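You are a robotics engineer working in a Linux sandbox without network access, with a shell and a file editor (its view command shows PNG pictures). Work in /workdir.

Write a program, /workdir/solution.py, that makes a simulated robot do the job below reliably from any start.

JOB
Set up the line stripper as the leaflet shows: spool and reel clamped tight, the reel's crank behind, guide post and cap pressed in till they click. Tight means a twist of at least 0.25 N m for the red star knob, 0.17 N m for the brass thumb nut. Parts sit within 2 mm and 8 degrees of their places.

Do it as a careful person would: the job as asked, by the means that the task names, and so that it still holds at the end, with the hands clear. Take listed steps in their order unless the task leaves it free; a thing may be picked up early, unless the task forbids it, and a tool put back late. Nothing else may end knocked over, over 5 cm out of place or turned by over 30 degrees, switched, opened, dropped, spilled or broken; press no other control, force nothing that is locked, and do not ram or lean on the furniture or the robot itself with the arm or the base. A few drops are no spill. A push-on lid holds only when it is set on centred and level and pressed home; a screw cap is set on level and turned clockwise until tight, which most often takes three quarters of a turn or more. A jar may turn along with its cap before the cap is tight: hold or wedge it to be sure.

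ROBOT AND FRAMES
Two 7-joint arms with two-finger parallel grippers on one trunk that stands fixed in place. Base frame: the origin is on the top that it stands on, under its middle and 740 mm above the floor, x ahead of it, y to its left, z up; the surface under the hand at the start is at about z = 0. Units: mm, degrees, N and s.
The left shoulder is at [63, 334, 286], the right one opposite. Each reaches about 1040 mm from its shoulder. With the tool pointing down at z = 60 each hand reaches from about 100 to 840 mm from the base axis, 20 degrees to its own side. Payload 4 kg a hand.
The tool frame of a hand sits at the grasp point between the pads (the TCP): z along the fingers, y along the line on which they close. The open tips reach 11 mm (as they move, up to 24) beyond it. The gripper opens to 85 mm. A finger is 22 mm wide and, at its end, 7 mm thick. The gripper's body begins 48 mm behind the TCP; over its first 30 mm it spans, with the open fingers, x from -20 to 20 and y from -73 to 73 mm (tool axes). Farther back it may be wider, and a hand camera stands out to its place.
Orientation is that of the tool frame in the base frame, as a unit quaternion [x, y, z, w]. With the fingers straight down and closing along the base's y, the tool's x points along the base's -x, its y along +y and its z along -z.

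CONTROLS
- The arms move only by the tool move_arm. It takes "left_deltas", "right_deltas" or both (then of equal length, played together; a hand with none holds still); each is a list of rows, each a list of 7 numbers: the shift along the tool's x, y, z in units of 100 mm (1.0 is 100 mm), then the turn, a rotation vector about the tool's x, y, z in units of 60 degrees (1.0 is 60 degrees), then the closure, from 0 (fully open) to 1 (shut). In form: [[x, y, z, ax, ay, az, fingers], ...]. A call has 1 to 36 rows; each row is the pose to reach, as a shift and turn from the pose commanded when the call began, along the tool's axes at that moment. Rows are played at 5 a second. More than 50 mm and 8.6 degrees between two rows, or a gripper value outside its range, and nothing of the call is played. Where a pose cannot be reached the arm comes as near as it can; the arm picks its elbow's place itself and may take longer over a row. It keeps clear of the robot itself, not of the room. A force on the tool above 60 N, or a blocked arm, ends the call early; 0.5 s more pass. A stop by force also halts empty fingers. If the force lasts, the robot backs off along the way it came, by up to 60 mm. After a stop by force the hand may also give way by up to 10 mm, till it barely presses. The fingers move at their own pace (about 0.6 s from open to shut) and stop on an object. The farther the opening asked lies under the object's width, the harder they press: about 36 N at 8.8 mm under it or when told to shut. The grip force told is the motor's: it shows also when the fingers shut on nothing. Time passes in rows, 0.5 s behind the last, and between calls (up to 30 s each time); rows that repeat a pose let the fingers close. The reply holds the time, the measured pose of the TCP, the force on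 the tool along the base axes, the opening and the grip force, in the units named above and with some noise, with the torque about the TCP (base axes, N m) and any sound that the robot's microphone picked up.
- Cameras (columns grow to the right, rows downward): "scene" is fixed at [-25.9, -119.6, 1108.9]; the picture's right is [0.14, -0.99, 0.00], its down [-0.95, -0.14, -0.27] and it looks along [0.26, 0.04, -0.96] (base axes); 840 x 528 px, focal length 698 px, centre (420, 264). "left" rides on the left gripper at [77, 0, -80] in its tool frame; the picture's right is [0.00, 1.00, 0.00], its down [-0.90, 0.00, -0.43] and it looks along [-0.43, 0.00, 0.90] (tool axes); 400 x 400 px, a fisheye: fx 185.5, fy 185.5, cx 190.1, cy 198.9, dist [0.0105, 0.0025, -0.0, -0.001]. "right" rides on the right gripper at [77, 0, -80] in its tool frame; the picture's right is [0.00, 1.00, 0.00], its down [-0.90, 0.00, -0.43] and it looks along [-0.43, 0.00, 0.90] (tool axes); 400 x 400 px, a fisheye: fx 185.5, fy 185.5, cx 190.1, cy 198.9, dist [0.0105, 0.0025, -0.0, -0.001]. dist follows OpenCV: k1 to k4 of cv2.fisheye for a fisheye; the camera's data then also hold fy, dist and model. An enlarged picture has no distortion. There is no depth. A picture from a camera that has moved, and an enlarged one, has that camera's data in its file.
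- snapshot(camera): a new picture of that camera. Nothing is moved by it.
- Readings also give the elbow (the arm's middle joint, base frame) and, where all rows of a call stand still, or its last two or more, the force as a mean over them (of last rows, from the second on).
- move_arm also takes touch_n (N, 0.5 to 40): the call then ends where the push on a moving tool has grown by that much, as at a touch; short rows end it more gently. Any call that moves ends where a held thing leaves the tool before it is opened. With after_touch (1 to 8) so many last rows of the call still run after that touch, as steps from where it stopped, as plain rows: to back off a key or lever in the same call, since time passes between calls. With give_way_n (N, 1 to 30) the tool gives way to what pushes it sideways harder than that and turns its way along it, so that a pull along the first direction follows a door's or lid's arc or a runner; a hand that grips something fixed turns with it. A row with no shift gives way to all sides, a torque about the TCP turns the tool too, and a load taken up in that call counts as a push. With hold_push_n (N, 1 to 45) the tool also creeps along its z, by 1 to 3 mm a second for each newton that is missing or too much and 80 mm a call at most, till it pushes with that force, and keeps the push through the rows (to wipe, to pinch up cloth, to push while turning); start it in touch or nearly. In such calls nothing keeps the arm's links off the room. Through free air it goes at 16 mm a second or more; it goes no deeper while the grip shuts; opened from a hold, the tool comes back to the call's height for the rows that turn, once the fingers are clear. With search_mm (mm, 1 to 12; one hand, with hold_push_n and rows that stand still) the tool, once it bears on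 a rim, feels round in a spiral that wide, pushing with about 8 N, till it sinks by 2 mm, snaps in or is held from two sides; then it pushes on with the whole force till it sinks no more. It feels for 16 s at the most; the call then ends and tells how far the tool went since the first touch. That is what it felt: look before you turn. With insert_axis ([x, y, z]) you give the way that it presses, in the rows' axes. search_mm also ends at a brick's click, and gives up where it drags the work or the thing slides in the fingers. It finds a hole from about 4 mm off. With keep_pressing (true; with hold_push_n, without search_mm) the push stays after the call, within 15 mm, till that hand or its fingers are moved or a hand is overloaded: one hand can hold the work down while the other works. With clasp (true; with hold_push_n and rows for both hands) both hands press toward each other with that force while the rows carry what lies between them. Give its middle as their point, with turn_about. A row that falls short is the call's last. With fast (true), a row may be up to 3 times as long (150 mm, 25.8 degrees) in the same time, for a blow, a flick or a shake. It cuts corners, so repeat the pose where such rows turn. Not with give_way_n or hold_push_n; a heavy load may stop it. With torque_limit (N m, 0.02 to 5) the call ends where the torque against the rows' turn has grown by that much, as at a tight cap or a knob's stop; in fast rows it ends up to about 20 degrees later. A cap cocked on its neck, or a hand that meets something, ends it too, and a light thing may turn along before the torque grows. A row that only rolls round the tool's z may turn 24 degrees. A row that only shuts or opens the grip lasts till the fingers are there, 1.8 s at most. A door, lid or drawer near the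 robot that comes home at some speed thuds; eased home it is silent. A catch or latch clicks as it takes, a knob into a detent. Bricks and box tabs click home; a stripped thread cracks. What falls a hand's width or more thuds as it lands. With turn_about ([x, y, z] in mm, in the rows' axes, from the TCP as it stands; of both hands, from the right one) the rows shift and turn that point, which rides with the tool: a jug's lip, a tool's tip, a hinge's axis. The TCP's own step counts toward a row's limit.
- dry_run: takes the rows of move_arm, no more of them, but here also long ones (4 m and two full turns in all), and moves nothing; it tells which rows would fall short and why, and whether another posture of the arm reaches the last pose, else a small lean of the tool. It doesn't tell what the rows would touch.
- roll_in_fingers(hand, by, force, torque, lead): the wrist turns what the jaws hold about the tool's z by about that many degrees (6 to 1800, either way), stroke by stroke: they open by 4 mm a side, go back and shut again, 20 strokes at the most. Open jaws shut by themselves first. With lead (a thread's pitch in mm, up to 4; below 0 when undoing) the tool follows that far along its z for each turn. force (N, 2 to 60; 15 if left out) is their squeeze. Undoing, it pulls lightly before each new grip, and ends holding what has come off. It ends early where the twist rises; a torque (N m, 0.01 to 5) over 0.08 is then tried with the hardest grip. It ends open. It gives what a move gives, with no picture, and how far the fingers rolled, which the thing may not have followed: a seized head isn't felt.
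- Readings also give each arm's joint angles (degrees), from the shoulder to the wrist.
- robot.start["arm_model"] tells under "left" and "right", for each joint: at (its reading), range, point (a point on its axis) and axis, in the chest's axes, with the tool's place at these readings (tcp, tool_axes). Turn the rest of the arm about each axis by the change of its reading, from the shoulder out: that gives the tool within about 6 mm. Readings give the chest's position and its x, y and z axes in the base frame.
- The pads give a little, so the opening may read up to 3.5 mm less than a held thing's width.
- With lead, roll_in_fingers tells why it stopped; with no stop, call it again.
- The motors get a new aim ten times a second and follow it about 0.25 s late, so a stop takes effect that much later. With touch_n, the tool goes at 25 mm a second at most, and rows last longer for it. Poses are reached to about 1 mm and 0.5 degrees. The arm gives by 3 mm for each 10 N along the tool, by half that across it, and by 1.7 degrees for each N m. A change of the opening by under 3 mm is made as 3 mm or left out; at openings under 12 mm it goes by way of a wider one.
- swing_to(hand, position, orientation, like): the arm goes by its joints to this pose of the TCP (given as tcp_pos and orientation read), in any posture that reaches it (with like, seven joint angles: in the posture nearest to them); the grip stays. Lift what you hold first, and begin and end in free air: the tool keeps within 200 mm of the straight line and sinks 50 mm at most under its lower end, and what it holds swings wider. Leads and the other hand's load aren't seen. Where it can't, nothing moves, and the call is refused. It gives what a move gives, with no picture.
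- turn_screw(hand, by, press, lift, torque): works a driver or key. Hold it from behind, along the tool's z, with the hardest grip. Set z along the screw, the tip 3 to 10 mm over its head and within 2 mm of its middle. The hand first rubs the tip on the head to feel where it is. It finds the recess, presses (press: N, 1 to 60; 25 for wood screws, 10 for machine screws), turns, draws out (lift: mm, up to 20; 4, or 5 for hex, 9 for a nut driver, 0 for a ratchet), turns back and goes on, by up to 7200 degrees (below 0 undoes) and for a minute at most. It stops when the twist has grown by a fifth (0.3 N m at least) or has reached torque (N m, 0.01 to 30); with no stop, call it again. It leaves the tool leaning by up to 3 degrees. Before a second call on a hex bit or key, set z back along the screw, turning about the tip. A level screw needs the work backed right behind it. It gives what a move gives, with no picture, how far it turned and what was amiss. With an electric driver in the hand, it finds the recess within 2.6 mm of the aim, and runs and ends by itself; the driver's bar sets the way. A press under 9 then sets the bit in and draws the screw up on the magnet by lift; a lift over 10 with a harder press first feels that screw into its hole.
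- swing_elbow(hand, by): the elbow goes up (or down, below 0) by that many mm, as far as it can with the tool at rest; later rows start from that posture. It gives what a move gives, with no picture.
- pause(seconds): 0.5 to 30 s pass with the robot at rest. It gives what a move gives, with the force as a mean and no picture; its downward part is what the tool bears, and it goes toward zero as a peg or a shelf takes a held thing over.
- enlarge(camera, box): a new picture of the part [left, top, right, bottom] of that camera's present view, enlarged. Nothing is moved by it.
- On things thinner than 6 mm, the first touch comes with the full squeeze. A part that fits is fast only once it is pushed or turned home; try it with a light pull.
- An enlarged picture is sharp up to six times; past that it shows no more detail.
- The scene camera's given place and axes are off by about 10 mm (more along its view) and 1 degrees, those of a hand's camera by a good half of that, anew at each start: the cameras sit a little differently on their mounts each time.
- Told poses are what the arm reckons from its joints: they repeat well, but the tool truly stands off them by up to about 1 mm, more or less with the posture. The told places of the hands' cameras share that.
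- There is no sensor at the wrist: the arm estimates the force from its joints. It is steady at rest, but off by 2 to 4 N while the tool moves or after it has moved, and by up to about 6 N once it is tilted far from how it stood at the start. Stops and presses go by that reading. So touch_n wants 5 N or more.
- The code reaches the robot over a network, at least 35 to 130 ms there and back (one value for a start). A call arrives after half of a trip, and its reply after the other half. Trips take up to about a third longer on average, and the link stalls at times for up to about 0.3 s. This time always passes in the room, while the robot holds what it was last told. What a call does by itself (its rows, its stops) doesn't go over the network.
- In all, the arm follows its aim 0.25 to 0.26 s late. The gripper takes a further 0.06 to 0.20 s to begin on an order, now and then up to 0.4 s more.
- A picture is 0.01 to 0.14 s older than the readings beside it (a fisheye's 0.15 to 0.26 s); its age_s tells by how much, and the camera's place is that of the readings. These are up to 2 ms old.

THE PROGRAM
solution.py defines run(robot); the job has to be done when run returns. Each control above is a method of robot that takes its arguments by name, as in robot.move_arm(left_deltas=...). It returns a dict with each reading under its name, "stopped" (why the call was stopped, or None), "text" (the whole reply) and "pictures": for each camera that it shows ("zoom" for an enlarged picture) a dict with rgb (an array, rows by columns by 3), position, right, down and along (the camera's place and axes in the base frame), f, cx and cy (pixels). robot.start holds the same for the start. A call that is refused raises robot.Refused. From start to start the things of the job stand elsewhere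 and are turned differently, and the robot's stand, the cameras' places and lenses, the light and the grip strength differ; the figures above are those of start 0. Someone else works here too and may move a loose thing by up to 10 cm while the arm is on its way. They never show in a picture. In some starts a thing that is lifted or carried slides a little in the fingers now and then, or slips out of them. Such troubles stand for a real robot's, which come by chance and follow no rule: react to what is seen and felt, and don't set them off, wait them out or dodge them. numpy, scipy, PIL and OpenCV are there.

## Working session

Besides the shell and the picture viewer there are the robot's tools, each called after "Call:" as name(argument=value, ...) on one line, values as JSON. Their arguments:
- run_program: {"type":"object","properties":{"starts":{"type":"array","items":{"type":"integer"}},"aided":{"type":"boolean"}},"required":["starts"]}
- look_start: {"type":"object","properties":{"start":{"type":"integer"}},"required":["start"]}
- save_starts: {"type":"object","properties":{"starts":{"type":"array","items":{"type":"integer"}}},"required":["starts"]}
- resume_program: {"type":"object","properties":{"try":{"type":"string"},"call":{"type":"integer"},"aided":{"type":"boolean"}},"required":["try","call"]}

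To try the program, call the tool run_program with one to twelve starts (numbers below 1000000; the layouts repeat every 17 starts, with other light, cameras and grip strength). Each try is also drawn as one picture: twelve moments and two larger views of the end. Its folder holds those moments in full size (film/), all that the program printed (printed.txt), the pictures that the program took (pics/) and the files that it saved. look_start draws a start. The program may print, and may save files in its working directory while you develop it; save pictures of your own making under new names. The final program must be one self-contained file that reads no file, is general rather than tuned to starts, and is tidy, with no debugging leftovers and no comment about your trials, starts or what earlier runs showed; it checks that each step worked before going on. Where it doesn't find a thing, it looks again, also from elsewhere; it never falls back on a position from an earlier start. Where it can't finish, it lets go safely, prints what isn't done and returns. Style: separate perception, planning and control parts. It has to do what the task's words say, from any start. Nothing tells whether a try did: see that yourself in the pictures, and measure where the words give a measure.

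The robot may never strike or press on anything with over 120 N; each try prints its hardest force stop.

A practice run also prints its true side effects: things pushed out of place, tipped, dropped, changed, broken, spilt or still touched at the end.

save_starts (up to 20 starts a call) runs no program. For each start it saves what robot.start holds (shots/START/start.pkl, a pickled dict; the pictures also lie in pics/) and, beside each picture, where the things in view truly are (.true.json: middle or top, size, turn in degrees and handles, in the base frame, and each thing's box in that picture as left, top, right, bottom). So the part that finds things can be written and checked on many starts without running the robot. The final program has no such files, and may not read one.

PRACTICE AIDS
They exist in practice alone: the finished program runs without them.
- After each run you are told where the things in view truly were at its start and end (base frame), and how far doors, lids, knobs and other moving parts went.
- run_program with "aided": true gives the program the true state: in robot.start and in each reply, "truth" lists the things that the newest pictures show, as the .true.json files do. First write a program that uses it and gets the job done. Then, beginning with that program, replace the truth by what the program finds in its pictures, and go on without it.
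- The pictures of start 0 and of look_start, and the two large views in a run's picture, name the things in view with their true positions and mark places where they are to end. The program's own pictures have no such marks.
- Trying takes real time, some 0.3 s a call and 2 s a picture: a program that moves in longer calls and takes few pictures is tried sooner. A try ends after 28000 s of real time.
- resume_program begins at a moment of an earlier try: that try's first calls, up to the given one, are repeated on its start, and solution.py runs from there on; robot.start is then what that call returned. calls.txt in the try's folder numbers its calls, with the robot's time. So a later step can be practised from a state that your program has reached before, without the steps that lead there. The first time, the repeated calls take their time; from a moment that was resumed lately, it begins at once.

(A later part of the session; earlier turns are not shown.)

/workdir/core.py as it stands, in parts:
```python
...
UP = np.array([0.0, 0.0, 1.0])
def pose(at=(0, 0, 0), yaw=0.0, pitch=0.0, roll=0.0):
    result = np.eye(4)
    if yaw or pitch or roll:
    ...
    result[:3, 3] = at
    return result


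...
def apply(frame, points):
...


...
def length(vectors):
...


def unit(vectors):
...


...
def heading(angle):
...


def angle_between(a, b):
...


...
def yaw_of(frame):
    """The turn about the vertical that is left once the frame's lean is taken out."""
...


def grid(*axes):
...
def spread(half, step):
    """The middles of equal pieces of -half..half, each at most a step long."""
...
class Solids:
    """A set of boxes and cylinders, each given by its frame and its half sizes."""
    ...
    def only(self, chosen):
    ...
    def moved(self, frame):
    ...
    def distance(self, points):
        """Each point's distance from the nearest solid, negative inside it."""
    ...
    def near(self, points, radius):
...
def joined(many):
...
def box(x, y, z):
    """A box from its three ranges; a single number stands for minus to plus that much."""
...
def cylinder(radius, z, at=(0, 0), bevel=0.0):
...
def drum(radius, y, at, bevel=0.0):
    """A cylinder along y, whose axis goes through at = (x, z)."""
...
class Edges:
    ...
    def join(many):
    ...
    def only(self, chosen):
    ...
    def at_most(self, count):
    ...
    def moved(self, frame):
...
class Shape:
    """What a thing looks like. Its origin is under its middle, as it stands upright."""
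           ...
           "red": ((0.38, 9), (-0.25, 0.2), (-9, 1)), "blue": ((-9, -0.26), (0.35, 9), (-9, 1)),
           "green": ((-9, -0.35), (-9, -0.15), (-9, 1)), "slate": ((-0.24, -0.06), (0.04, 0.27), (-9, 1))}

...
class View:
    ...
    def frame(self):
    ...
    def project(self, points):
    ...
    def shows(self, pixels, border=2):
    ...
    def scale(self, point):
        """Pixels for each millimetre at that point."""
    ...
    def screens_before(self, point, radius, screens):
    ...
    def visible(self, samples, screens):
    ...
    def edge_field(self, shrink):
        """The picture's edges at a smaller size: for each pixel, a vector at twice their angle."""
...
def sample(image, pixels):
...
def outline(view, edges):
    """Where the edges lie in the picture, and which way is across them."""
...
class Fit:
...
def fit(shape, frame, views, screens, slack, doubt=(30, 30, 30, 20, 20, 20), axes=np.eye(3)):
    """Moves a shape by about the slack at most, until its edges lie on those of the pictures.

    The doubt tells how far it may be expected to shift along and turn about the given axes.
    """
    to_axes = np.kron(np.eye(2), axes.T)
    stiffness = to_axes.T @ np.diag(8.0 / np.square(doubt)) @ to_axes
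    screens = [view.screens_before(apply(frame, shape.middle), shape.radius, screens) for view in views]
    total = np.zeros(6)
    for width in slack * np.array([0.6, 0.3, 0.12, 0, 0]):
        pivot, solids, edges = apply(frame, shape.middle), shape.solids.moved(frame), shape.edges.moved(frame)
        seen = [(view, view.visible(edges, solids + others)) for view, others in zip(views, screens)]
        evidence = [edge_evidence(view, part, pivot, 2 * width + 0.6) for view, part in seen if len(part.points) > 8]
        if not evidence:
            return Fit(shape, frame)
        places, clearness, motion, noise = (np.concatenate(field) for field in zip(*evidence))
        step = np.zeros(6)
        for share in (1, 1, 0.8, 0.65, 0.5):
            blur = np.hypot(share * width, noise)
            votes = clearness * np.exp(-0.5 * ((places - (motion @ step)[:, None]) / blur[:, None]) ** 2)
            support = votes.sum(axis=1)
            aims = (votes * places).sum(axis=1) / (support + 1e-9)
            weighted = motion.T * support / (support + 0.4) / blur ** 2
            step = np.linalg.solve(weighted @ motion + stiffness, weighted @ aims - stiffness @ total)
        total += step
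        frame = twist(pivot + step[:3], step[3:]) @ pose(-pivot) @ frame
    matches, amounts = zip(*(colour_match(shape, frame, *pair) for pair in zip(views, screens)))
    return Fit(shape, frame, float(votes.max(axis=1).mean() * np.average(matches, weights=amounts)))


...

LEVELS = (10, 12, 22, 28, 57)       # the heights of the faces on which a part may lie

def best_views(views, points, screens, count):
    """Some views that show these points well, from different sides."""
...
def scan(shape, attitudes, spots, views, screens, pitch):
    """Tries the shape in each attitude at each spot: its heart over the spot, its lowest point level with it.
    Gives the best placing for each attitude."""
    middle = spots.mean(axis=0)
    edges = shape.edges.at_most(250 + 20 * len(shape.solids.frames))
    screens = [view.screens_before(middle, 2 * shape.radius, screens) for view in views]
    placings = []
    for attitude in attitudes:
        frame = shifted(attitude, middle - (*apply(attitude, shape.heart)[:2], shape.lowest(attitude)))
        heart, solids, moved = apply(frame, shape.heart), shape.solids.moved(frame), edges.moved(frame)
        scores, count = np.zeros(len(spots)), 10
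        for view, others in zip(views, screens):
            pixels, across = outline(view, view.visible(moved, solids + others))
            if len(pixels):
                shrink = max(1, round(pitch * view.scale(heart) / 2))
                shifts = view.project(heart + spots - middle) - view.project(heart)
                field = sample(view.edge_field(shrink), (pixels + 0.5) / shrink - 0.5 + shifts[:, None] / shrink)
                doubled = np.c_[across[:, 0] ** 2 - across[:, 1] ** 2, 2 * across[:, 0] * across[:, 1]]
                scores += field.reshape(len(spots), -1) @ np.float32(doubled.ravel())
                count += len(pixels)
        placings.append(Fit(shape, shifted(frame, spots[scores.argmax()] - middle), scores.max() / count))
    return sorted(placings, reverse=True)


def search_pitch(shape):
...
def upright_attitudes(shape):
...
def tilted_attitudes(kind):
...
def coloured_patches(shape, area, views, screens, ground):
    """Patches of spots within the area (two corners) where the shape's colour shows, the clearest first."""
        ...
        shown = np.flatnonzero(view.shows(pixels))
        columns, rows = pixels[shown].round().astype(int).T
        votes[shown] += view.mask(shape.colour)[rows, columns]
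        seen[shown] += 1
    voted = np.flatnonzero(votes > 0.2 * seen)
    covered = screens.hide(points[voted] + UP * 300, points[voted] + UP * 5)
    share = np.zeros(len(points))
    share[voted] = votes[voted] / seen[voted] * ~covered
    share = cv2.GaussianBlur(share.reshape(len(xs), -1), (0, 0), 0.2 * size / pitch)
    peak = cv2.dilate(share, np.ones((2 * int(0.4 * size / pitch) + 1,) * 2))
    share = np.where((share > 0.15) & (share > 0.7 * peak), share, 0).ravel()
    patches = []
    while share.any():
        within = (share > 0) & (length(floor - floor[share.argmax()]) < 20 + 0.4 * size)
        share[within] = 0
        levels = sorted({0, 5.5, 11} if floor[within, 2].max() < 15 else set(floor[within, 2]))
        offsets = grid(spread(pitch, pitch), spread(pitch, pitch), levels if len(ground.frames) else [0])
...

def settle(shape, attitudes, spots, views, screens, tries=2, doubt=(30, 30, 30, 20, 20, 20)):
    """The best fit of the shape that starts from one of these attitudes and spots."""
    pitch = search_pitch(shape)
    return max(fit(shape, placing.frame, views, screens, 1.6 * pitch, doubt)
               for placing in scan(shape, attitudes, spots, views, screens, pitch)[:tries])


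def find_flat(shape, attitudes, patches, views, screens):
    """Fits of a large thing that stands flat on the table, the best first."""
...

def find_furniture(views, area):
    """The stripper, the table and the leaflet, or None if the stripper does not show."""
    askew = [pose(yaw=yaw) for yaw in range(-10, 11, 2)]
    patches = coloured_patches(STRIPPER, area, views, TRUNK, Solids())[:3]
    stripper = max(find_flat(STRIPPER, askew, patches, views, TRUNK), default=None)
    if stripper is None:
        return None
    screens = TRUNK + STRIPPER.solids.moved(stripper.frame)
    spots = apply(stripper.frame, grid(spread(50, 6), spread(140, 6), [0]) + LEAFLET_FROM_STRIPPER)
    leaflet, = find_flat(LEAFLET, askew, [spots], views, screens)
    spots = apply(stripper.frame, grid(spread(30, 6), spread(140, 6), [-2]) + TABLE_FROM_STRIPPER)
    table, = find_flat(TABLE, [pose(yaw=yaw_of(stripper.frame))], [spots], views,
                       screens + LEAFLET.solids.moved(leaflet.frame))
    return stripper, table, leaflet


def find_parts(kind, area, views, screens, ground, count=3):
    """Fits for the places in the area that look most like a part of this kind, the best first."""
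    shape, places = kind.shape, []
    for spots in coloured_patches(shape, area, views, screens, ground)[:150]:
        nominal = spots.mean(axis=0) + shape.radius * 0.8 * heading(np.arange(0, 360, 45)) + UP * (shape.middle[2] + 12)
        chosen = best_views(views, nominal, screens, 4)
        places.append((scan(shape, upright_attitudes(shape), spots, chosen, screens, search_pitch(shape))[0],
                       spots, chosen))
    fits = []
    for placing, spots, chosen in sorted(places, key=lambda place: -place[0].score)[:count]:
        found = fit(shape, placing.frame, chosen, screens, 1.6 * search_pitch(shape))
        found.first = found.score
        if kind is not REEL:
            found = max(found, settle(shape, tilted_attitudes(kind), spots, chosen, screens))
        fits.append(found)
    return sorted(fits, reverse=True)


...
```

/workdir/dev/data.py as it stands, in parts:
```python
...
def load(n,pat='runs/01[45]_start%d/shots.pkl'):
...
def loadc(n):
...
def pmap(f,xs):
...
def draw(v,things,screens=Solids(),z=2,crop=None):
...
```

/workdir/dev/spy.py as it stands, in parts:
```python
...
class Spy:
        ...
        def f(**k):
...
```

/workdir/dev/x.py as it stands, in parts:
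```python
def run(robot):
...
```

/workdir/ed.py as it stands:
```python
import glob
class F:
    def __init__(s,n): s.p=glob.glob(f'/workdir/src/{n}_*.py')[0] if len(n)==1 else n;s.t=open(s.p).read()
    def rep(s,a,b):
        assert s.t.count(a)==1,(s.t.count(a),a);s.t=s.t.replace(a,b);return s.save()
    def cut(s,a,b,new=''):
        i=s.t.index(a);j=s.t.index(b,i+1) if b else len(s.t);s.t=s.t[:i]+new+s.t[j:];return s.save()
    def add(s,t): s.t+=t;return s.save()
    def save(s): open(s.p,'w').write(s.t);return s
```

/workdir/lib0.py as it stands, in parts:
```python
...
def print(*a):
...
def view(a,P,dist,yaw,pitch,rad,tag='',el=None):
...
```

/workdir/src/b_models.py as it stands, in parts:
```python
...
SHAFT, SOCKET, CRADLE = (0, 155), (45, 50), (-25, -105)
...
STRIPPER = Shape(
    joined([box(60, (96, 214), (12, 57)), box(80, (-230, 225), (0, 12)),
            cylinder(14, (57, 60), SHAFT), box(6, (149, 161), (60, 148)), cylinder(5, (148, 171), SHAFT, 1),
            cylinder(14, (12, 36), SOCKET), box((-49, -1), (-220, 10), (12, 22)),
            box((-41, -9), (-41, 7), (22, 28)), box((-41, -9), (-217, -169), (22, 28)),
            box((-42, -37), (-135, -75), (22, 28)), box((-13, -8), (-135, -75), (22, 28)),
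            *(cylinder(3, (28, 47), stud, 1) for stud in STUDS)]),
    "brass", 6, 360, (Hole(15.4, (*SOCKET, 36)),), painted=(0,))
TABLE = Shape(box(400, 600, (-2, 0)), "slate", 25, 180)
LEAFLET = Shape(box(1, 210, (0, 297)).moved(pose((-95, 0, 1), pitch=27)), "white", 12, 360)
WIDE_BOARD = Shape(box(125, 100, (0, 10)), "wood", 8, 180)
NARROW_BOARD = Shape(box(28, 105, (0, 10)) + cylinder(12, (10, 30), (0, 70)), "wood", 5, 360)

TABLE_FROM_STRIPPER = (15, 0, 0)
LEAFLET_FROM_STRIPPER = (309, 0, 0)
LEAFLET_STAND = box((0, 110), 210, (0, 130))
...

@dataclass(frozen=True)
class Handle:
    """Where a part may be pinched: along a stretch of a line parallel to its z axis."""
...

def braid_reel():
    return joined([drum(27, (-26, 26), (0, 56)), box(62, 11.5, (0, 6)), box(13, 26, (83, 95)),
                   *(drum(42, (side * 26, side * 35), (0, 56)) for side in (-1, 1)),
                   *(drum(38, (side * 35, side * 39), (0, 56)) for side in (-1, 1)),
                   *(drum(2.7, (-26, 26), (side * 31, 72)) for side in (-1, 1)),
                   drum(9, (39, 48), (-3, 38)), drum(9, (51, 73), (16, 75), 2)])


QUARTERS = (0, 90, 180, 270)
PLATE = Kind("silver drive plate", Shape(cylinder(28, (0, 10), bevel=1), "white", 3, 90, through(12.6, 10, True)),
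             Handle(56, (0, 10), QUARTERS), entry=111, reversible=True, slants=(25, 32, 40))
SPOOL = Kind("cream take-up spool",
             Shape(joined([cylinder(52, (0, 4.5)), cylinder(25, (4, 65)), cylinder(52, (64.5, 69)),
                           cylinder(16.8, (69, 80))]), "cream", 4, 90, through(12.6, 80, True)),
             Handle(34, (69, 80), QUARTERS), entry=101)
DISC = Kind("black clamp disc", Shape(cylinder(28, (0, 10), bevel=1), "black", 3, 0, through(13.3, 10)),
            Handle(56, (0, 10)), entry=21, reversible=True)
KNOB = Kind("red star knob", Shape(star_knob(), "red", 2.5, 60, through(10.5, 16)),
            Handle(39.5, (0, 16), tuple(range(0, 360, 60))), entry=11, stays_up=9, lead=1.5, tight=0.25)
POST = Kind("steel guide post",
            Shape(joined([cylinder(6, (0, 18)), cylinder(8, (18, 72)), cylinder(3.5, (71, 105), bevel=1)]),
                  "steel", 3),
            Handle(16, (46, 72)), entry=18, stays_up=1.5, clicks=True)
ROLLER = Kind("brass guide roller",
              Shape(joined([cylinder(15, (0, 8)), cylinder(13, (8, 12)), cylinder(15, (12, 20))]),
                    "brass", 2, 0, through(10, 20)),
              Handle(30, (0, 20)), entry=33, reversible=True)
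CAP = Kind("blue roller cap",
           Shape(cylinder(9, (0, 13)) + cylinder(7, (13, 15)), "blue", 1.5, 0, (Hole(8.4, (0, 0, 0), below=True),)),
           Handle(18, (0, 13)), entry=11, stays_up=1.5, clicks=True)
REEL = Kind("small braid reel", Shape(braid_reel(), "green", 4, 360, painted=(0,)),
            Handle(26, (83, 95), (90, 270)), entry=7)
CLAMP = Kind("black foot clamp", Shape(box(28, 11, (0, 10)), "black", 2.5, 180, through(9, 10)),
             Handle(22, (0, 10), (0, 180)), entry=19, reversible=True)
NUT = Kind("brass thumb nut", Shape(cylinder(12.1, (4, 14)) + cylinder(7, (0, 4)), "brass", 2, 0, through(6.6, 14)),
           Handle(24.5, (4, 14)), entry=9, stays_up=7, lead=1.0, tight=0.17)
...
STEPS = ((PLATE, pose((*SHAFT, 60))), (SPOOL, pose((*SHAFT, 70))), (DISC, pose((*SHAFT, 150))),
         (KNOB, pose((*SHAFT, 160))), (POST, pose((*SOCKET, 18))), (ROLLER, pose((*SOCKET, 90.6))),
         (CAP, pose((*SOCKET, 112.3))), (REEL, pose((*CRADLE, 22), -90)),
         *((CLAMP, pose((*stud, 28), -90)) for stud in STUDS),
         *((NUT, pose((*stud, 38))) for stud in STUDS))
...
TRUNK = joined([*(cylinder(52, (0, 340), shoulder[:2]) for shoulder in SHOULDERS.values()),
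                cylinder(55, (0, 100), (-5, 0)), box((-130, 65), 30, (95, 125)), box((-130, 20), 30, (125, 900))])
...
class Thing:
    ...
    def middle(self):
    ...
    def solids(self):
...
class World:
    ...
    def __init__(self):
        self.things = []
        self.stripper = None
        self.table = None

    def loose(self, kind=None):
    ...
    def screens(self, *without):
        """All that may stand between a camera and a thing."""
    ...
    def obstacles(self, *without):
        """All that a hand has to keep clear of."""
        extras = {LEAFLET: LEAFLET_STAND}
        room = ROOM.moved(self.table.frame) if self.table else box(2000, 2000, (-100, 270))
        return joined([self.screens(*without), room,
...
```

View /workdir/tmp/a.png

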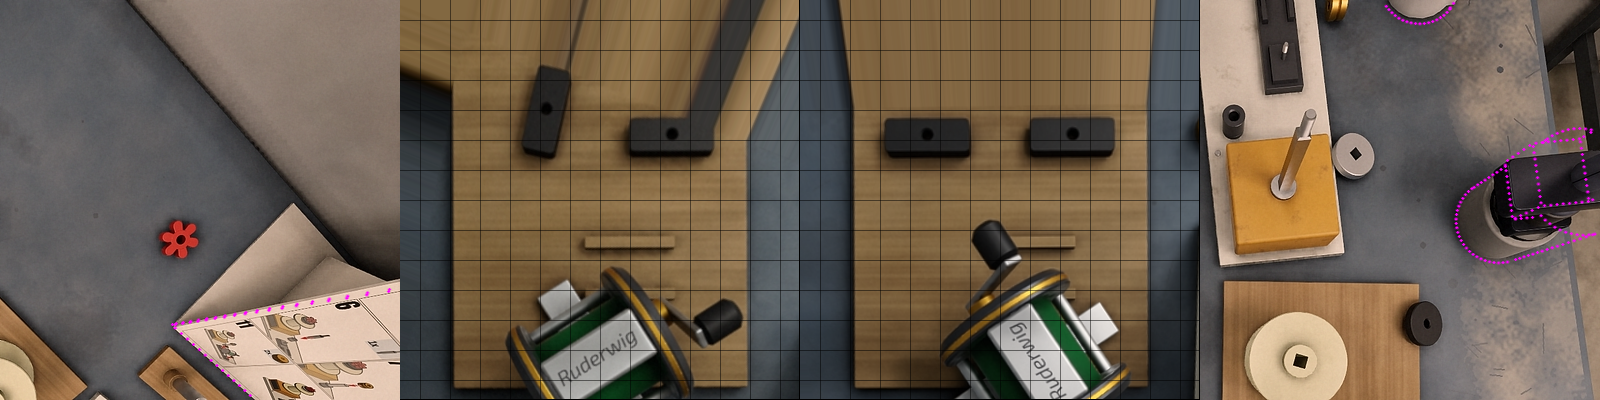

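```bash
cd /workdir && python3 - <<'EOF'
from ed import F
b=F('b').rep("pose((-95, 0, 1), pitch=27)","pose((-96, 0, 4.5), pitch=30)")
b.rep('TABLE = Shape(box(400, 600, (-2, 0)), "slate", 25, 180)\n','')
b.cut("TABLE_FROM_STRIPPER =","@dataclass(frozen=True)\nclass Handle",'''LEAFLET_STAND = box((0, 100), 210, (0, 100)) + box(98, 210, (0, 20))

# The stripper is fixed to its bench. In its frame: the bench's top, the walls and the bench next to it.
BENCH = ((-415, -600, 0), (415, 600, 0))
ROOM = joined([box(900, 1500, (-100, 0)), box((412, 600), 1500, (0, 1500)),
               box(900, (-800, -598), (0, 1500)), box(415, (640, 1200), (0, 130)),
               box((195, 415), (640, 1200), (0, 280))])


''')
b.rep("        self.table = None\n","").rep("ROOM.moved(self.table.frame) if self.table","ROOM.moved(self.stripper.frame) if self.stripper")
F('c').rep('''(-9, 1)), "slate": ((-0.24, -0.06), (0.04, 0.27), (-9, 1))}''','(-9, 1))}')
d=F('d').cut("def find_furniture","def find_parts",'''def find_stripper(views):
    patches = coloured_patches(STRIPPER, ((0, -600), (750, 750)), views, TRUNK, Solids())[:3]
    return max(find_flat(STRIPPER, ASKEW, patches, views, TRUNK), default=Fit(STRIPPER, pose()))


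def find_leaflet(stripper, views, screens):
    spots = apply(stripper, grid(np.arange(230, 330, 6), np.arange(-200, 200, 6), [4]))
    return find_flat(LEAFLET, ASKEW, [spots], views, screens)[0]


def find_boards(area, views, screens):
    boards = []
    for shape, count in ((WIDE_BOARD, 2), (NARROW_BOARD, 1)):
        taken = joined(box(125, 100, (0, 60)).moved(board.frame) for board in boards)
        patches = coloured_patches(shape, area, views, screens + taken, Solids())[:3 * count]
        boards += distinct(find_flat(shape, upright_attitudes(shape), patches, views, screens))[:count]
    return boards


def distinct(fits):
    """The fits without those that lie within a better one."""
    kept = []
    for found in sorted(fits, reverse=True):
        if all(other.shape.solids.moved(other.frame).distance(found.middle)[0] > 3 for other in kept):
            kept.append(found)
    return kept


''').rep('''may lie
''','''may lie
ASKEW = [pose(yaw=yaw) for yaw in range(-16, 17, 2)]
''')
EOF
cat > tmp/t4.py <<'EOF'
from dev.data import *
def job(n):
    V,c,T=loadc(n);t0=time.time();out=[]
    W=[v for v in V if v.tag in('cal','survey')]
    S=find_stripper(W);scr=TRUNK+STRIPPER.solids.moved(S.frame);L=find_leaflet(S.frame,W,scr);scr+=(LEAFLET.solids+LEAFLET_STAND).moved(L.frame)
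    area=apply(S.frame,BENCH);B=find_boards(area,W,scr)
    def err(f,nm): return min([length(f.middle[:2]-t['centre'][:2]) for t in T if t['name']==nm]+[999])
    s=f"{n} S{S.score:.2f} L{L.score:.2f}/{min(length(L.frame[:2,3]-t['centre'][:2]) for t in T):.0f} "+' '.join(f"{b.score:.2f}/{err(b,'parts board'):.0f}" for b in B)+f' {time.time()-t0:.0f}s |'
    ground=joined(f.shape.solids.moved(f.frame) for f in B+[S]);scr+=joined(f.shape.solids.moved(f.frame) for f in B)
    for k in (REEL,SPOOL,POST,KNOB,CAP,PLATE,DISC,CLAMP,ROLLER,NUT):
        t0=time.time();cnt=sum(x is k for x,_ in STEPS)
        F=distinct(find_parts(k,area,W,scr,ground,cnt+2))
        s+=' '+k.name.split()[-1]+' '+' '.join(('%d' if err(f,k.name)<4 else '(%d)')%(100*f.score) for f in F[:cnt+1])
        out.append(time.time()-t0)
        if k in(REEL,SPOOL) and F: scr+=k.shape.solids.moved(F[0].frame)
    print(s,flush=True);return out
if __name__=='__main__':
    print(np.mean(pmap(job,ALL),0))
EOF
time ./py tmp/t4.py
```

```text
Still running in the background as job /tmp/bash_jobs.1000/f162d30b69bb (pid 3141).
```

```bash
cd /workdir && top -bn1 | head -12; pkill -f tmp/t4.py; sleep 1; cat /tmp/bash_jobs.1000/f162d30b69bb/stdout
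```

```text
top - 01:02:56 up  1:39,  0 users,  load average: 2.19, 1.92, 1.20
Tasks: 88 total, 3 running, 85 sleep, 0 d-sleep, 0 stopped, 0 zombie
%Cpu(s):100.0 us,  0.0 sy,  0.0 ni,  0.0 id,  0.0 wa,  0.0 hi,  0.0 si,  0.0 st 
MiB Mem :   3984.7 total,   2443.2 free,    987.8 used,    778.8 buff/cache     
MiB Swap:      0.0 total,      0.0 free,      0.0 used.   2996.9 avail Mem 

  PID USER      PR  NI    VIRT    RES    SHR S  %CPU  %MEM     TIME+ COMMAND
 3151 agent     20   0  666592 353108  22436 R 100.0   8.7  10:15.85 python3.13
 3150 agent     20   0  683956 370504  22444 R  96.2   9.1  10:14.23 python3.13
  447 643       20   0    7680   1112    980 S   4.8   0.0   0:00.98 memfd:sea+
  710 root      20   0       0      0      0 I   4.8   0.0   0:21.41 kdamond.0
 3301 agent     20   0    8484   5596   3340 R   4.8   0.1   0:00.01 top
0 S0.51 L0.74/0 0.43/1 0.21/64 0.56/1 12s | reel (7) spool 67 (17) post (37) (35) knob 56 cap 48 (0) plate 59 (18) disc 53 (34) clamp (90) 67 67 roller 52 (36) nut 69 64 (8)
1 S0.53 L0.70/0 0.44/1 0.30/38 0.58/1 14s | reel (14) spool 56 post (30) (17) knob 54 cap 50 plate 47 (36) disc 44 (40) clamp 64 63 (34) roller 56 (18) nut 71 60 (30)
2 S0.62 L0.71/1 0.64/0 0.34/5 0.73/0 14s | reel (13) spool 68 (12) post (25) (8) knob 66 cap 54 plate 63 (21) disc 60 (29) clamp 67 60 (58) roller 53 (24) nut 65 63 (33)
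3 S0.52 L0.66/1 0.65/1 0.44/1 0.67/1 15s | reel (14) spool 61 post (33) (20) knob 61 cap 65 plate 55 (0) disc 54 (17) clamp 52 51 (11) roller 51 (23) nut 63 56 (25)
4 S0.55 L0.66/1 0.65/1 0.33/31 0.63/1 10s | reel (19) spool 68 (10) post (67) (33) knob 63 cap 53 plate 61 (24) disc 54 (27) clamp (65) 55 53 roller 51 (21) nut 65 63 (41)
5 S0.48 L0.56/1 0.38/2 0.31/6 0.60/1 11s | reel 36 spool 57 (11) post (75) (18) knob 52 cap 48 plate 60 (20) disc 49 (31) clamp 57 (57) 54 roller 39 (24) nut 61 57 (33)
7 S0.56 L0.72/1 0.58/1 0.52/1 0.56/1 11s | reel (10) spool 65 (10) post (74) (18) knob 48 cap 53 plate 53 (15) disc 60 (27) clamp 64 56 (50) roller 47 (40) nut 64 60 (29)
6 S0.51 L0.63/1 0.69/0 0.46/1 0.69/0 12s | reel (17) (16) spool 65 (10) post (22) (16) knob 54 cap 59 plate 59 (19) disc 62 (26) clamp 62 58 (55) roller 53 (19) nut 64 61 (29)
9 S0.61 L0.80/1 0.55/0 0.49/1 0.64/0 10s | reel 24 spool 73 (8) post (29) (18) knob 71 cap 65 plate 65 (0) disc 58 (32) clamp (75) 71 67 roller 58 (31) nut 74 72 (35)
8 S0.55 L0.75/0 0.46/1 0.40/5 0.71/0 14s | reel (14) spool 64 (10) post (21) (16) knob 66 cap 52 plate 43 disc 58 (25) clamp 66 56 (50) roller 53 (39) nut 63 59 (35)
10 S0.47 L0.62/1 0.56/1 0.50/1 0.63/1 9s | reel (17) spool 69 (12) post (18) (16) knob 56 cap 52 plate 61 (50) disc 55 (39) clamp 57 (54) 50 roller 55 (22) nut 54 54 (32)
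```

```bash
cd /workdir && cat > tmp/t3.py <<'EOF'
from dev.data import *
R=pickle.load(open('tmp/fits.pkl','rb'))
R=[r for r in R if r[1]['name']==REEL.name]
r,z=np.meshgrid(np.arange(20,50,.25),np.arange(-50,50,.25));acc=0;ims=[]
for n,t,I,F,sc in R:
    V,c,T=loadc(n);F=F.copy();F[2,3]=10;F=pose(F[:3,3],yaw_of(F));G=F@pose((0,0,56),roll=-90)
    for i in I:
        v=V[i];gx=cv2.Sobel(v.shades,-1,1,0)/8;gy=cv2.Sobel(v.shades,-1,0,1)/8
        for a in np.arange(-200,20,6.):
            P=apply(G,r[...,None]*heading(a)+z[...,None]*UP);p=v.project(P);d=unit(v.project(P+G[:3,:3]@heading(a+90)*.1)-p)
            X,Y=sample(gx,p),sample(gy,p);g=((X*d[...,1:]-Y*d[...,:1])**2).sum(-1);h=((X*d[...,:1]+Y*d[...,1:])**2).sum(-1)
            acc=acc+np.sqrt(np.maximum(g-8*h,0))
        ims.append((angle_between(v.eye-F[:3,3],UP),draw(v,[(REEL.shape,F)],z=3,crop=520)))
A=acc;mx=cv2.dilate(A,np.ones((7,13)));pk=np.argwhere((A==mx)&(A>.3*A.max()))
print([(float(r[i,j]),float(z[i,j]),round(float(A[i,j]/A.max()),2)) for i,j in pk])
ims.sort(key=lambda x:x[0])
im=np.dstack([cv2.resize((255*(A/A.max())**.8).astype('u1'),None,fx=1.3,fy=1.3)]*3)
save([np.hstack([im,ims[0][1],ims[-1][1],ims[-4][1]])],1)
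EOF
./py tmp/t3.py
```

```text
[(25.5, -41.25, 0.31), (22.5, -38.75, 0.33), (38.5, -37.0, 0.54), (20.5, -35.25, 0.31), (30.75, -35.0, 0.41), (22.75, -34.0, 0.33), (35.0, -34.0, 0.48), (42.0, -31.5, 0.69), (22.75, -30.5, 0.42), (41.0, -26.0, 1.0), (22.75, 24.5, 0.39), (28.5, 25.0, 0.4), (28.75, 27.5, 0.49), (41.75, 28.25, 0.75), (23.5, 30.25, 0.42), (32.75, 30.75, 0.5), (36.5, 31.0, 0.46), (41.5, 31.5, 0.75), (20.0, 32.25, 0.4), (28.25, 32.5, 0.46), (32.75, 32.75, 0.44), (38.5, 37.0, 0.68), (32.75, 48.0, 0.31), (20.0, 48.5, 0.37)]
```

View /workdir/tmp/a.png

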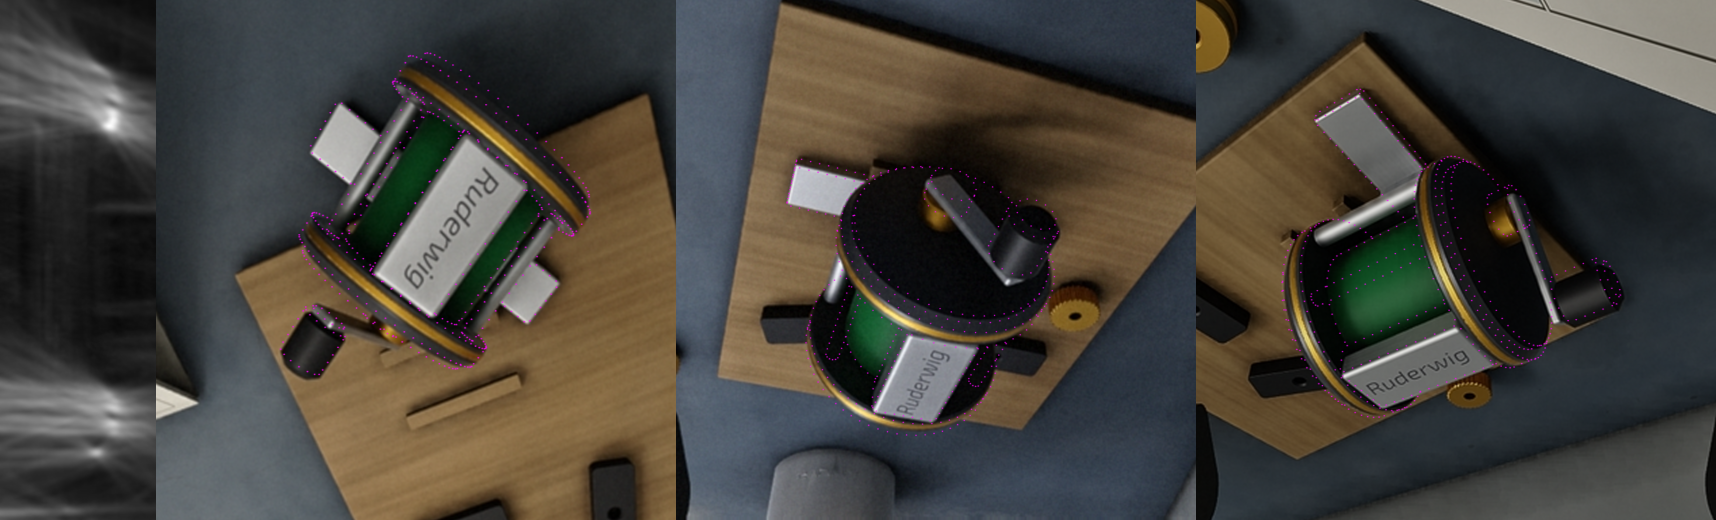

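```bash
cd /workdir && cat > dev/tune.py <<'EOF'
from dev.data import *
def response(solid,rest,obs,blur,step=2,holes=()):
    E=Shape(solid,'',step,0,holes).edges
    E=E.only(rest.distance(E.points)>-.1);tot=0;cnt=0
    for v,F in obs:
        e=v.visible(E.moved(F),(solid+rest).moved(F))
        if not len(e.points): continue
        p,a=outline(v,e);sh=max(1,round(blur*v.scale(e.points[0])))
        f=sample(v.edge_field(sh),[(p+.5)/sh-.5])[0];tot+=(f*np.c_[a[:,0]**2-a[:,1]**2,2*a[:,0]*a[:,1]]).sum();cnt+=len(p)
    return tot/max(cnt,1)
def tune(name,make,x,rest,obs,steps=(1,.5,.25),**k):
    x=np.array(x,float);x0=x.copy()
    for st in steps:
        f=lambda x:response(make(*x),rest,obs,st*.7,**k);best=f(x)
        for it in range(8):
            ch=False
            for i in range(len(x)):
                for s in(st,-st):
                    y=x.copy();y[i]+=s;b=f(y)
                    if b>best: best,x,ch=b,y,True;break
            if not ch: break
    print(name,x0,'->',x,round(best,2),flush=True);return x
EOF
cat > tmp/t3.py <<'EOF'
from dev.tune import *
def reel(_):
    R=pickle.load(open('tmp/fits.pkl','rb'));obs=[]
    for n,t,I,F,sc in R:
        if t['name']==REEL.name:
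            V,c,T=loadc(n);obs+=[(V[i],pose((*F[:2,3],9.7),yaw_of(F))) for i in I]
    pl=lambda r,a,b,z:joined(drum(r,(s*a,s*b),(0,z)) for s in(-1,1))
    plates=pl(41.5,26,34,56);core=drum(26,(-26,26),(0,56));bar=box(13,26,(83,95))
    tune('plates',pl,(41.5,26,32,56),core+bar,obs,step=5)
    tune('outer',lambda r,b:pl(r,30,b,56),(38.5,37),core+bar+pl(41.5,26,32,56),obs,step=5)
    tune('core',lambda r,z:drum(r,(-26,26),(0,z)),(26,56),plates+bar,obs,step=4)
    tune('bar',lambda x,y,a,b:box(x,y,(a,b)),(13,26,85,95),plates+core,obs)
    tune('foot',lambda x,y,b:box(x,y,(0,b)),(62,11.5,6),plates+core,obs)
    pil=lambda x,z,r:joined(drum(r,(-26,26),(s*x,z)) for s in(-1,1))
    b=max(grid(np.arange(24,39,2),np.arange(30,70,3)),key=lambda p:response(pil(*p,3),plates+core+bar,obs,1.2,5));tune('pil',pil,(*b,3),plates+core+bar,obs,step=4)
    hub=lambda x,z,r,b:drum(r,(37,b),(x,z))
    b=max(grid(np.arange(-10,9,3),np.arange(32,60,3)),key=lambda p:response(hub(*p,9,48),plates+core+bar,obs,1.2,4));tune('hub',hub,(*b,9,48),plates+core+bar,obs)
    tune('knob',lambda x,z,r,a,b:drum(r,(a,b),(x,z),2),(16,75,9,52,73),plates,obs)
    tune('arm',lambda x,z,an,l,w,a,b:box(w,(a,b),l).moved(pose((x,0,z),pitch=an)),(6.5,56.5,27,26,5,48,51),plates+drum(9,(52,73),(16,75)),obs,(2,1,.5))
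def strip(_):
    obs=[];FU=pickle.load(open('tmp/furn.pkl','rb'))
    for n in ALL[:9]:
        V,c,T=loadc(n);F=pose((round((FU[n][0][0,3]-35)/50)*50+35,round(FU[n][0][1,3]/50)*50,0));obs+=[(v,F) for v in V if v.tag=='stripper']
    S=STRIPPER.solids
    for k,(f,h,r,b) in enumerate(S):
        rest=S.only(np.arange(len(S.frames))!=k);lo,hi=f[:3,3]-h,f[:3,3]+h
        o=[(v,F) for v,F in obs if v.shows(v.project(apply(F,f[:3,3])))][:30]
        if r: tune('cyl',lambda x,y,r,z:cylinder(r,(lo[2],z),(x,y),b),(*f[:2,3],h[0],hi[2]),rest,o,step=3)
        else: tune('box',lambda a,b,c,d,z:box((a,b),(c,d),(lo[2],z)),(lo[0],hi[0],lo[1],hi[1],hi[2]),rest,o,step=6)
def job(k): (reel,strip)[k](0)
if __name__=='__main__': pmap(job,[0,1])
EOF
time timeout 550 ./py tmp/t3.py
```

```text
box [-60. 60. 96. 214. 57.] -> [-59.5 58.75 96.25 214.25 54.5 ] 0.71
plates [41.5 26. 32. 56. ] -> [41.75 28.25 31.5 55.75] 0.57
outer [38.5 37. ] -> [38.5 37. ] 0.5
core [26. 56.] -> [26.75 56. ] 0.5
box [ -80. 80. -230. 225. 12.] -> [ -80. 79.5 -230. 224.75 11.5 ] 0.87
bar [13. 26. 85. 95.] -> [12.75 26.25 88. 95.5 ] 0.74
cyl [ 0. 155. 14. 60.] -> [ -0.25 155. 14.5 59. ] 0.8
foot [62. 11.5 6. ] -> [61.75 11.5 5.5 ] 0.49
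box [ -6. 6. 149. 161. 148.] -> [ -6. 5.75 149. 161. 147.75] 0.58
cyl [ 0. 155. 5. 171.] -> [ -0.25 155. 4.75 171. ] 0.43
cyl [45. 50. 14. 36.] -> [44.75 50. 14. 35.5 ] 0.66
pil [34. 42. 3.] -> [35. 43.75 2.5 ] 0.68
box [ -49. -1. -220. 10. 22.] -> [ -49. -1. -219.5 9.75 21.5 ] 0.72
hub [-4. 44. 9. 48.] -> [-6.25 45. 8.25 49. ] 0.34
box [-41. -9. -41. 7. 28.] -> [-41. -9. -41. 5.25 28. ] 0.56
box [ -41. -9. -217. -169. 28.] -> [ -41.25 -9. -214.75 -167.5 27.75] 0.55
knob [16. 75. 9. 52. 73.] -> [15.75 79.25 8.5 51.75 73.5 ] 0.44
box [ -42. -37. -135. -75. 28.] -> [ -39.5 -37.25 -135.25 -75. 27.5 ] 0.61
box [ -13. -8. -135. -75. 28.] -> [ -10.75 -5. -135. -75. 27.75] 0.58
cyl [-25. -23. 3. 47.] -> [-25. -23. 3. 47.25] 0.4
arm [ 6.5 56.5 27. 26. 5. 48. 51. ] -> [ 3. 59. 34. 22.5 6. 51. 49. ] 0.6
cyl [ -25. -187. 3. 47.] -> [ -25.25 -186.75 3.25 46.5 ] 0.34
real	0m21.325s
user	0m39.355s
sys	0m0.938s
```

```bash
cd /workdir && python3 - <<'EOF'
from ed import F
b=F('b')
b.cut("    joined([box(60, (96, 214)","            *(cylinder(3, (28, 47)",'''    joined([box(59.5, (96, 214), (12, 55.5)), box(80, (-230, 225), (0, 12)),
            cylinder(14.5, (55, 59.6), SHAFT), box(6, (149, 161), (59, 148)), cylinder(5, (147, 171), SHAFT, 1),
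            cylinder(14, (12, 36), SOCKET), box((-49, -1), (-220, 10), (12, 22)),
            box((-41, -9), (-41.5, 5), (22, 28)), box((-41, -9), (-215, -168.5), (22, 28)),
            box((-41, -37.5), (-135, -75), (22, 28)), box((-12.5, -9), (-135, -75), (22, 28)),
''')
b.cut("def braid_reel","QUARTERS =",'''def braid_reel():
    half = drum(41.5, (26, 32), (0, 56)) + drum(38.5, (32, 37), (0, 56)) + drum(2.6, (-26, 26), (35, 44))
    crank = joined([drum(8.3, (37, 49), (-6, 45)), box(6, (49, 52), 22.5).moved(pose((3, 0, 59), pitch=34)),
                    drum(8.6, (52, 73.5), (16, 79), 2)])
    return joined([drum(26.8, (-26, 26), (0, 56)), box(62, 11.5, (0, 6)), box(13, 26, (88, 95.5)),
                   half, half.moved(pose(yaw=180)), crank])


''').rep("Handle(26, (83, 95)","Handle(26, (86, 95.5)").rep("Handle(39.5, (0, 16)","Handle(39.5, (4, 15.5)")
d=F('d').rep("LEVELS = (10, 12, 22, 28, 57)","LEVELS = (10, 12, 22, 28, 56)")
d.rep('''    total = np.zeros(6)
''','''    total, samples = np.zeros(6), shape.edges.at_most(1200)
''').rep("shape.solids.moved(frame), shape.edges.moved(frame)","shape.solids.moved(frame), samples.moved(frame)")
d.cut("    share = cv2.GaussianBlur(share.reshape","def settle",'''    share = cv2.GaussianBlur(share.reshape(len(xs), -1), (0, 0), 0.25 * size / pitch)
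    peak = cv2.dilate(share, np.ones((2 * int(0.5 * size / pitch) + 1,) * 2))
    share = np.where((share > 0.1) & (share > 0.85 * peak), share, 0).ravel()
    patches = []
    while share.any():
        within = length((floor - floor[share.argmax()])[:, :2]) < 10 + 0.36 * shape.radius
        share[within] = 0
        levels = set(floor[within, 2]) - {0, 10, 12} | ({0, 5.5, 11} if floor[within, 2].min() < 15 else set())
        offsets = grid(spread(pitch, pitch), spread(pitch, pitch), sorted(levels) if len(ground.frames) else [0])
        patches.append((floor[within, None] * (1, 1, 0) + offsets).reshape(-1, 3))
    return patches


''')
d.cut("def find_parts",None,'''def resting(found, screens):
    """The fit, marked down if it sinks into the table or into another thing."""
    points = apply(found.frame, found.shape.edges.points[::3])
    depth = -min(screens.near(found.middle, found.shape.radius).distance(points).min(), points[:, 2].min())
    return Fit(found.shape, found.frame, found.score * float(np.interp(depth, (2.5, 6), (1, 0.3))))


def place_part(kind, spots, views, screens, good):
    """The best fit of a part at these spots: either way up, and in any attitude unless that is good."""
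    shape = kind.shape
    found = settle(shape, upright_attitudes(shape), spots, views, screens, tries=2 if shape.period else 1)
    if resting(found, screens).score < good:
        found = max(found, settle(shape, tilted_attitudes(kind), spots, views, screens, tries=3),
                    key=lambda option: resting(option, screens))
    flips = [pose(yaw=180)] if kind is REEL else [] if kind.reversible else [pose(roll=180)]
    turned = [fit(shape, found.frame @ pose(shape.heart) @ flip @ pose(-shape.heart), views, screens, 3)
              for flip in flips]
    return max(resting(option, screens) for option in [found] + turned)


def find_parts(kind, count, area, views, screens, ground):
    """Up to that many parts of this kind in the area, the most certain first."""
    shape, places, fits = kind.shape, [], []
    for spots in coloured_patches(shape, area, views, screens, ground)[:120]:
        nominal = spots.mean(axis=0) + shape.radius * 0.8 * heading(np.arange(0, 360, 45)) + UP * (shape.middle[2] + 12)
        chosen = best_views(views, nominal, screens, 4)
        placing = scan(shape, upright_attitudes(shape), spots, chosen[:2], screens, search_pitch(shape))[0]
        places.append((resting(placing, screens).score + placing.score, spots, chosen))
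    places = sorted(places, key=lambda place: -place[0])[:count + 2]
    for good in (0, SURE):
        if sum(found.score >= SURE for found in fits) < count:
            fits = distinct(place_part(kind, spots, chosen, screens, good) for _, spots, chosen in places)
    return fits
''').rep('''may lie
''','''may lie
SURE, LIKELY = 0.45, 0.3            # scores of a fit
''')
d.rep("screens = [view.screens_before(middle, 2 * shape.radius, screens) for view in views]","screens = [view.screens_before(middle, 1.5 * shape.radius, screens) for view in views]")
d.rep('''    middle = spots.mean(axis=0)
    edges = shape''','''    middle = np.append(spots[:, :2].mean(axis=0), spots[:, 2].max())
    edges = shape''')
F('tmp/t4.py').rep("F=distinct(find_parts(k,area,W,scr,ground,cnt+2))","F=find_parts(k,cnt,area,W,scr,ground) if k is not POST else [fit(k.shape,B[-1].frame@pose((0,70,12)),best_views(W,apply(B[-1].frame,grid([0],[70],[40,80,110])),scr,4),scr,4)]")
EOF
cat > tmp/p.py <<'EOF'
import cProfile,pstats,sys
sys.path.insert(0,'/workdir/tmp')
import t4
t4.cv2.setNumThreads(1)
cProfile.run('print(t4.np.array(t4.job(0)))','/tmp/prof');pstats.Stats('/tmp/prof').strip_dirs().sort_stats('cumtime').print_stats(22)
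EOF
timeout 500 ./py tmp/p.py | cut -c1-250
```

```text
0 S0.56 L0.74/0 0.44/1 0.43/1 0.61/1 15s | reel 52 spool 67 (2) post 51 knob 56 cap 47 (0) plate 59 (6) disc 57 (16) clamp 64 57 (35) roller (19) (17) nut 69 56 (26)
[ 1.77 1.35 0.08 1.66 0.97 6.48 3.02 21.13 6.73 2.33]
Sun Jan 3 01:06:46 2027 /tmp/prof
 8358662 function calls (8351341 primitive calls) in 60.482 seconds
 Ordered by: cumulative time
 List reduced from 494 to 22 due to restriction <22>
 ncalls tottime percall cumtime percall filename:lineno(function)
 1 0.000 0.000 60.483 60.483 {built-in method builtins.exec}
 1 0.005 0.005 60.483 60.483 <string>:1(<module>)
 1 0.001 0.001 60.476 60.476 t4.py:2(job)
 9 0.036 0.004 45.448 5.050 core.py:966(find_parts)
 480 12.300 0.026 41.576 0.087 core.py:829(scan)
 40 0.002 0.000 23.425 0.586 core.py:901(settle)
 14662 0.265 0.000 15.175 0.001 core.py:620(visible)
 4 0.001 0.000 14.137 3.534 core.py:908(find_flat)
 1 0.000 0.000 11.755 11.755 core.py:928(find_boards)
7776/4521 0.019 0.000 10.291 0.002 {built-in method builtins.sorted}
 12 0.000 0.000 10.277 0.856 core.py:937(distinct)
 37 0.000 0.000 10.273 0.278 core.py:977(<genexpr>)
 27 0.002 0.000 10.273 0.380 core.py:953(place_part)
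 18566 0.107 0.000 9.491 0.001 core.py:711(sample)
 19034 3.099 0.000 9.134 0.000 core.py:154(hide)
 12 0.725 0.060 8.049 0.671 core.py:870(coloured_patches)
 18566 7.867 0.000 7.867 0.000 {remap}
 292570 7.860 0.000 7.860 0.000 {method 'reduce' of 'numpy.ufunc' objects}
 80 0.272 0.003 6.280 0.078 core.py:772(fit)
39072/35395 0.059 0.000 5.605 0.000 {built-in method builtins.max}
 108 0.005 0.000 5.537 0.051 core.py:904(<genexpr>)
 6985 1.931 0.000 4.712 0.001 core.py:132(distances)
```

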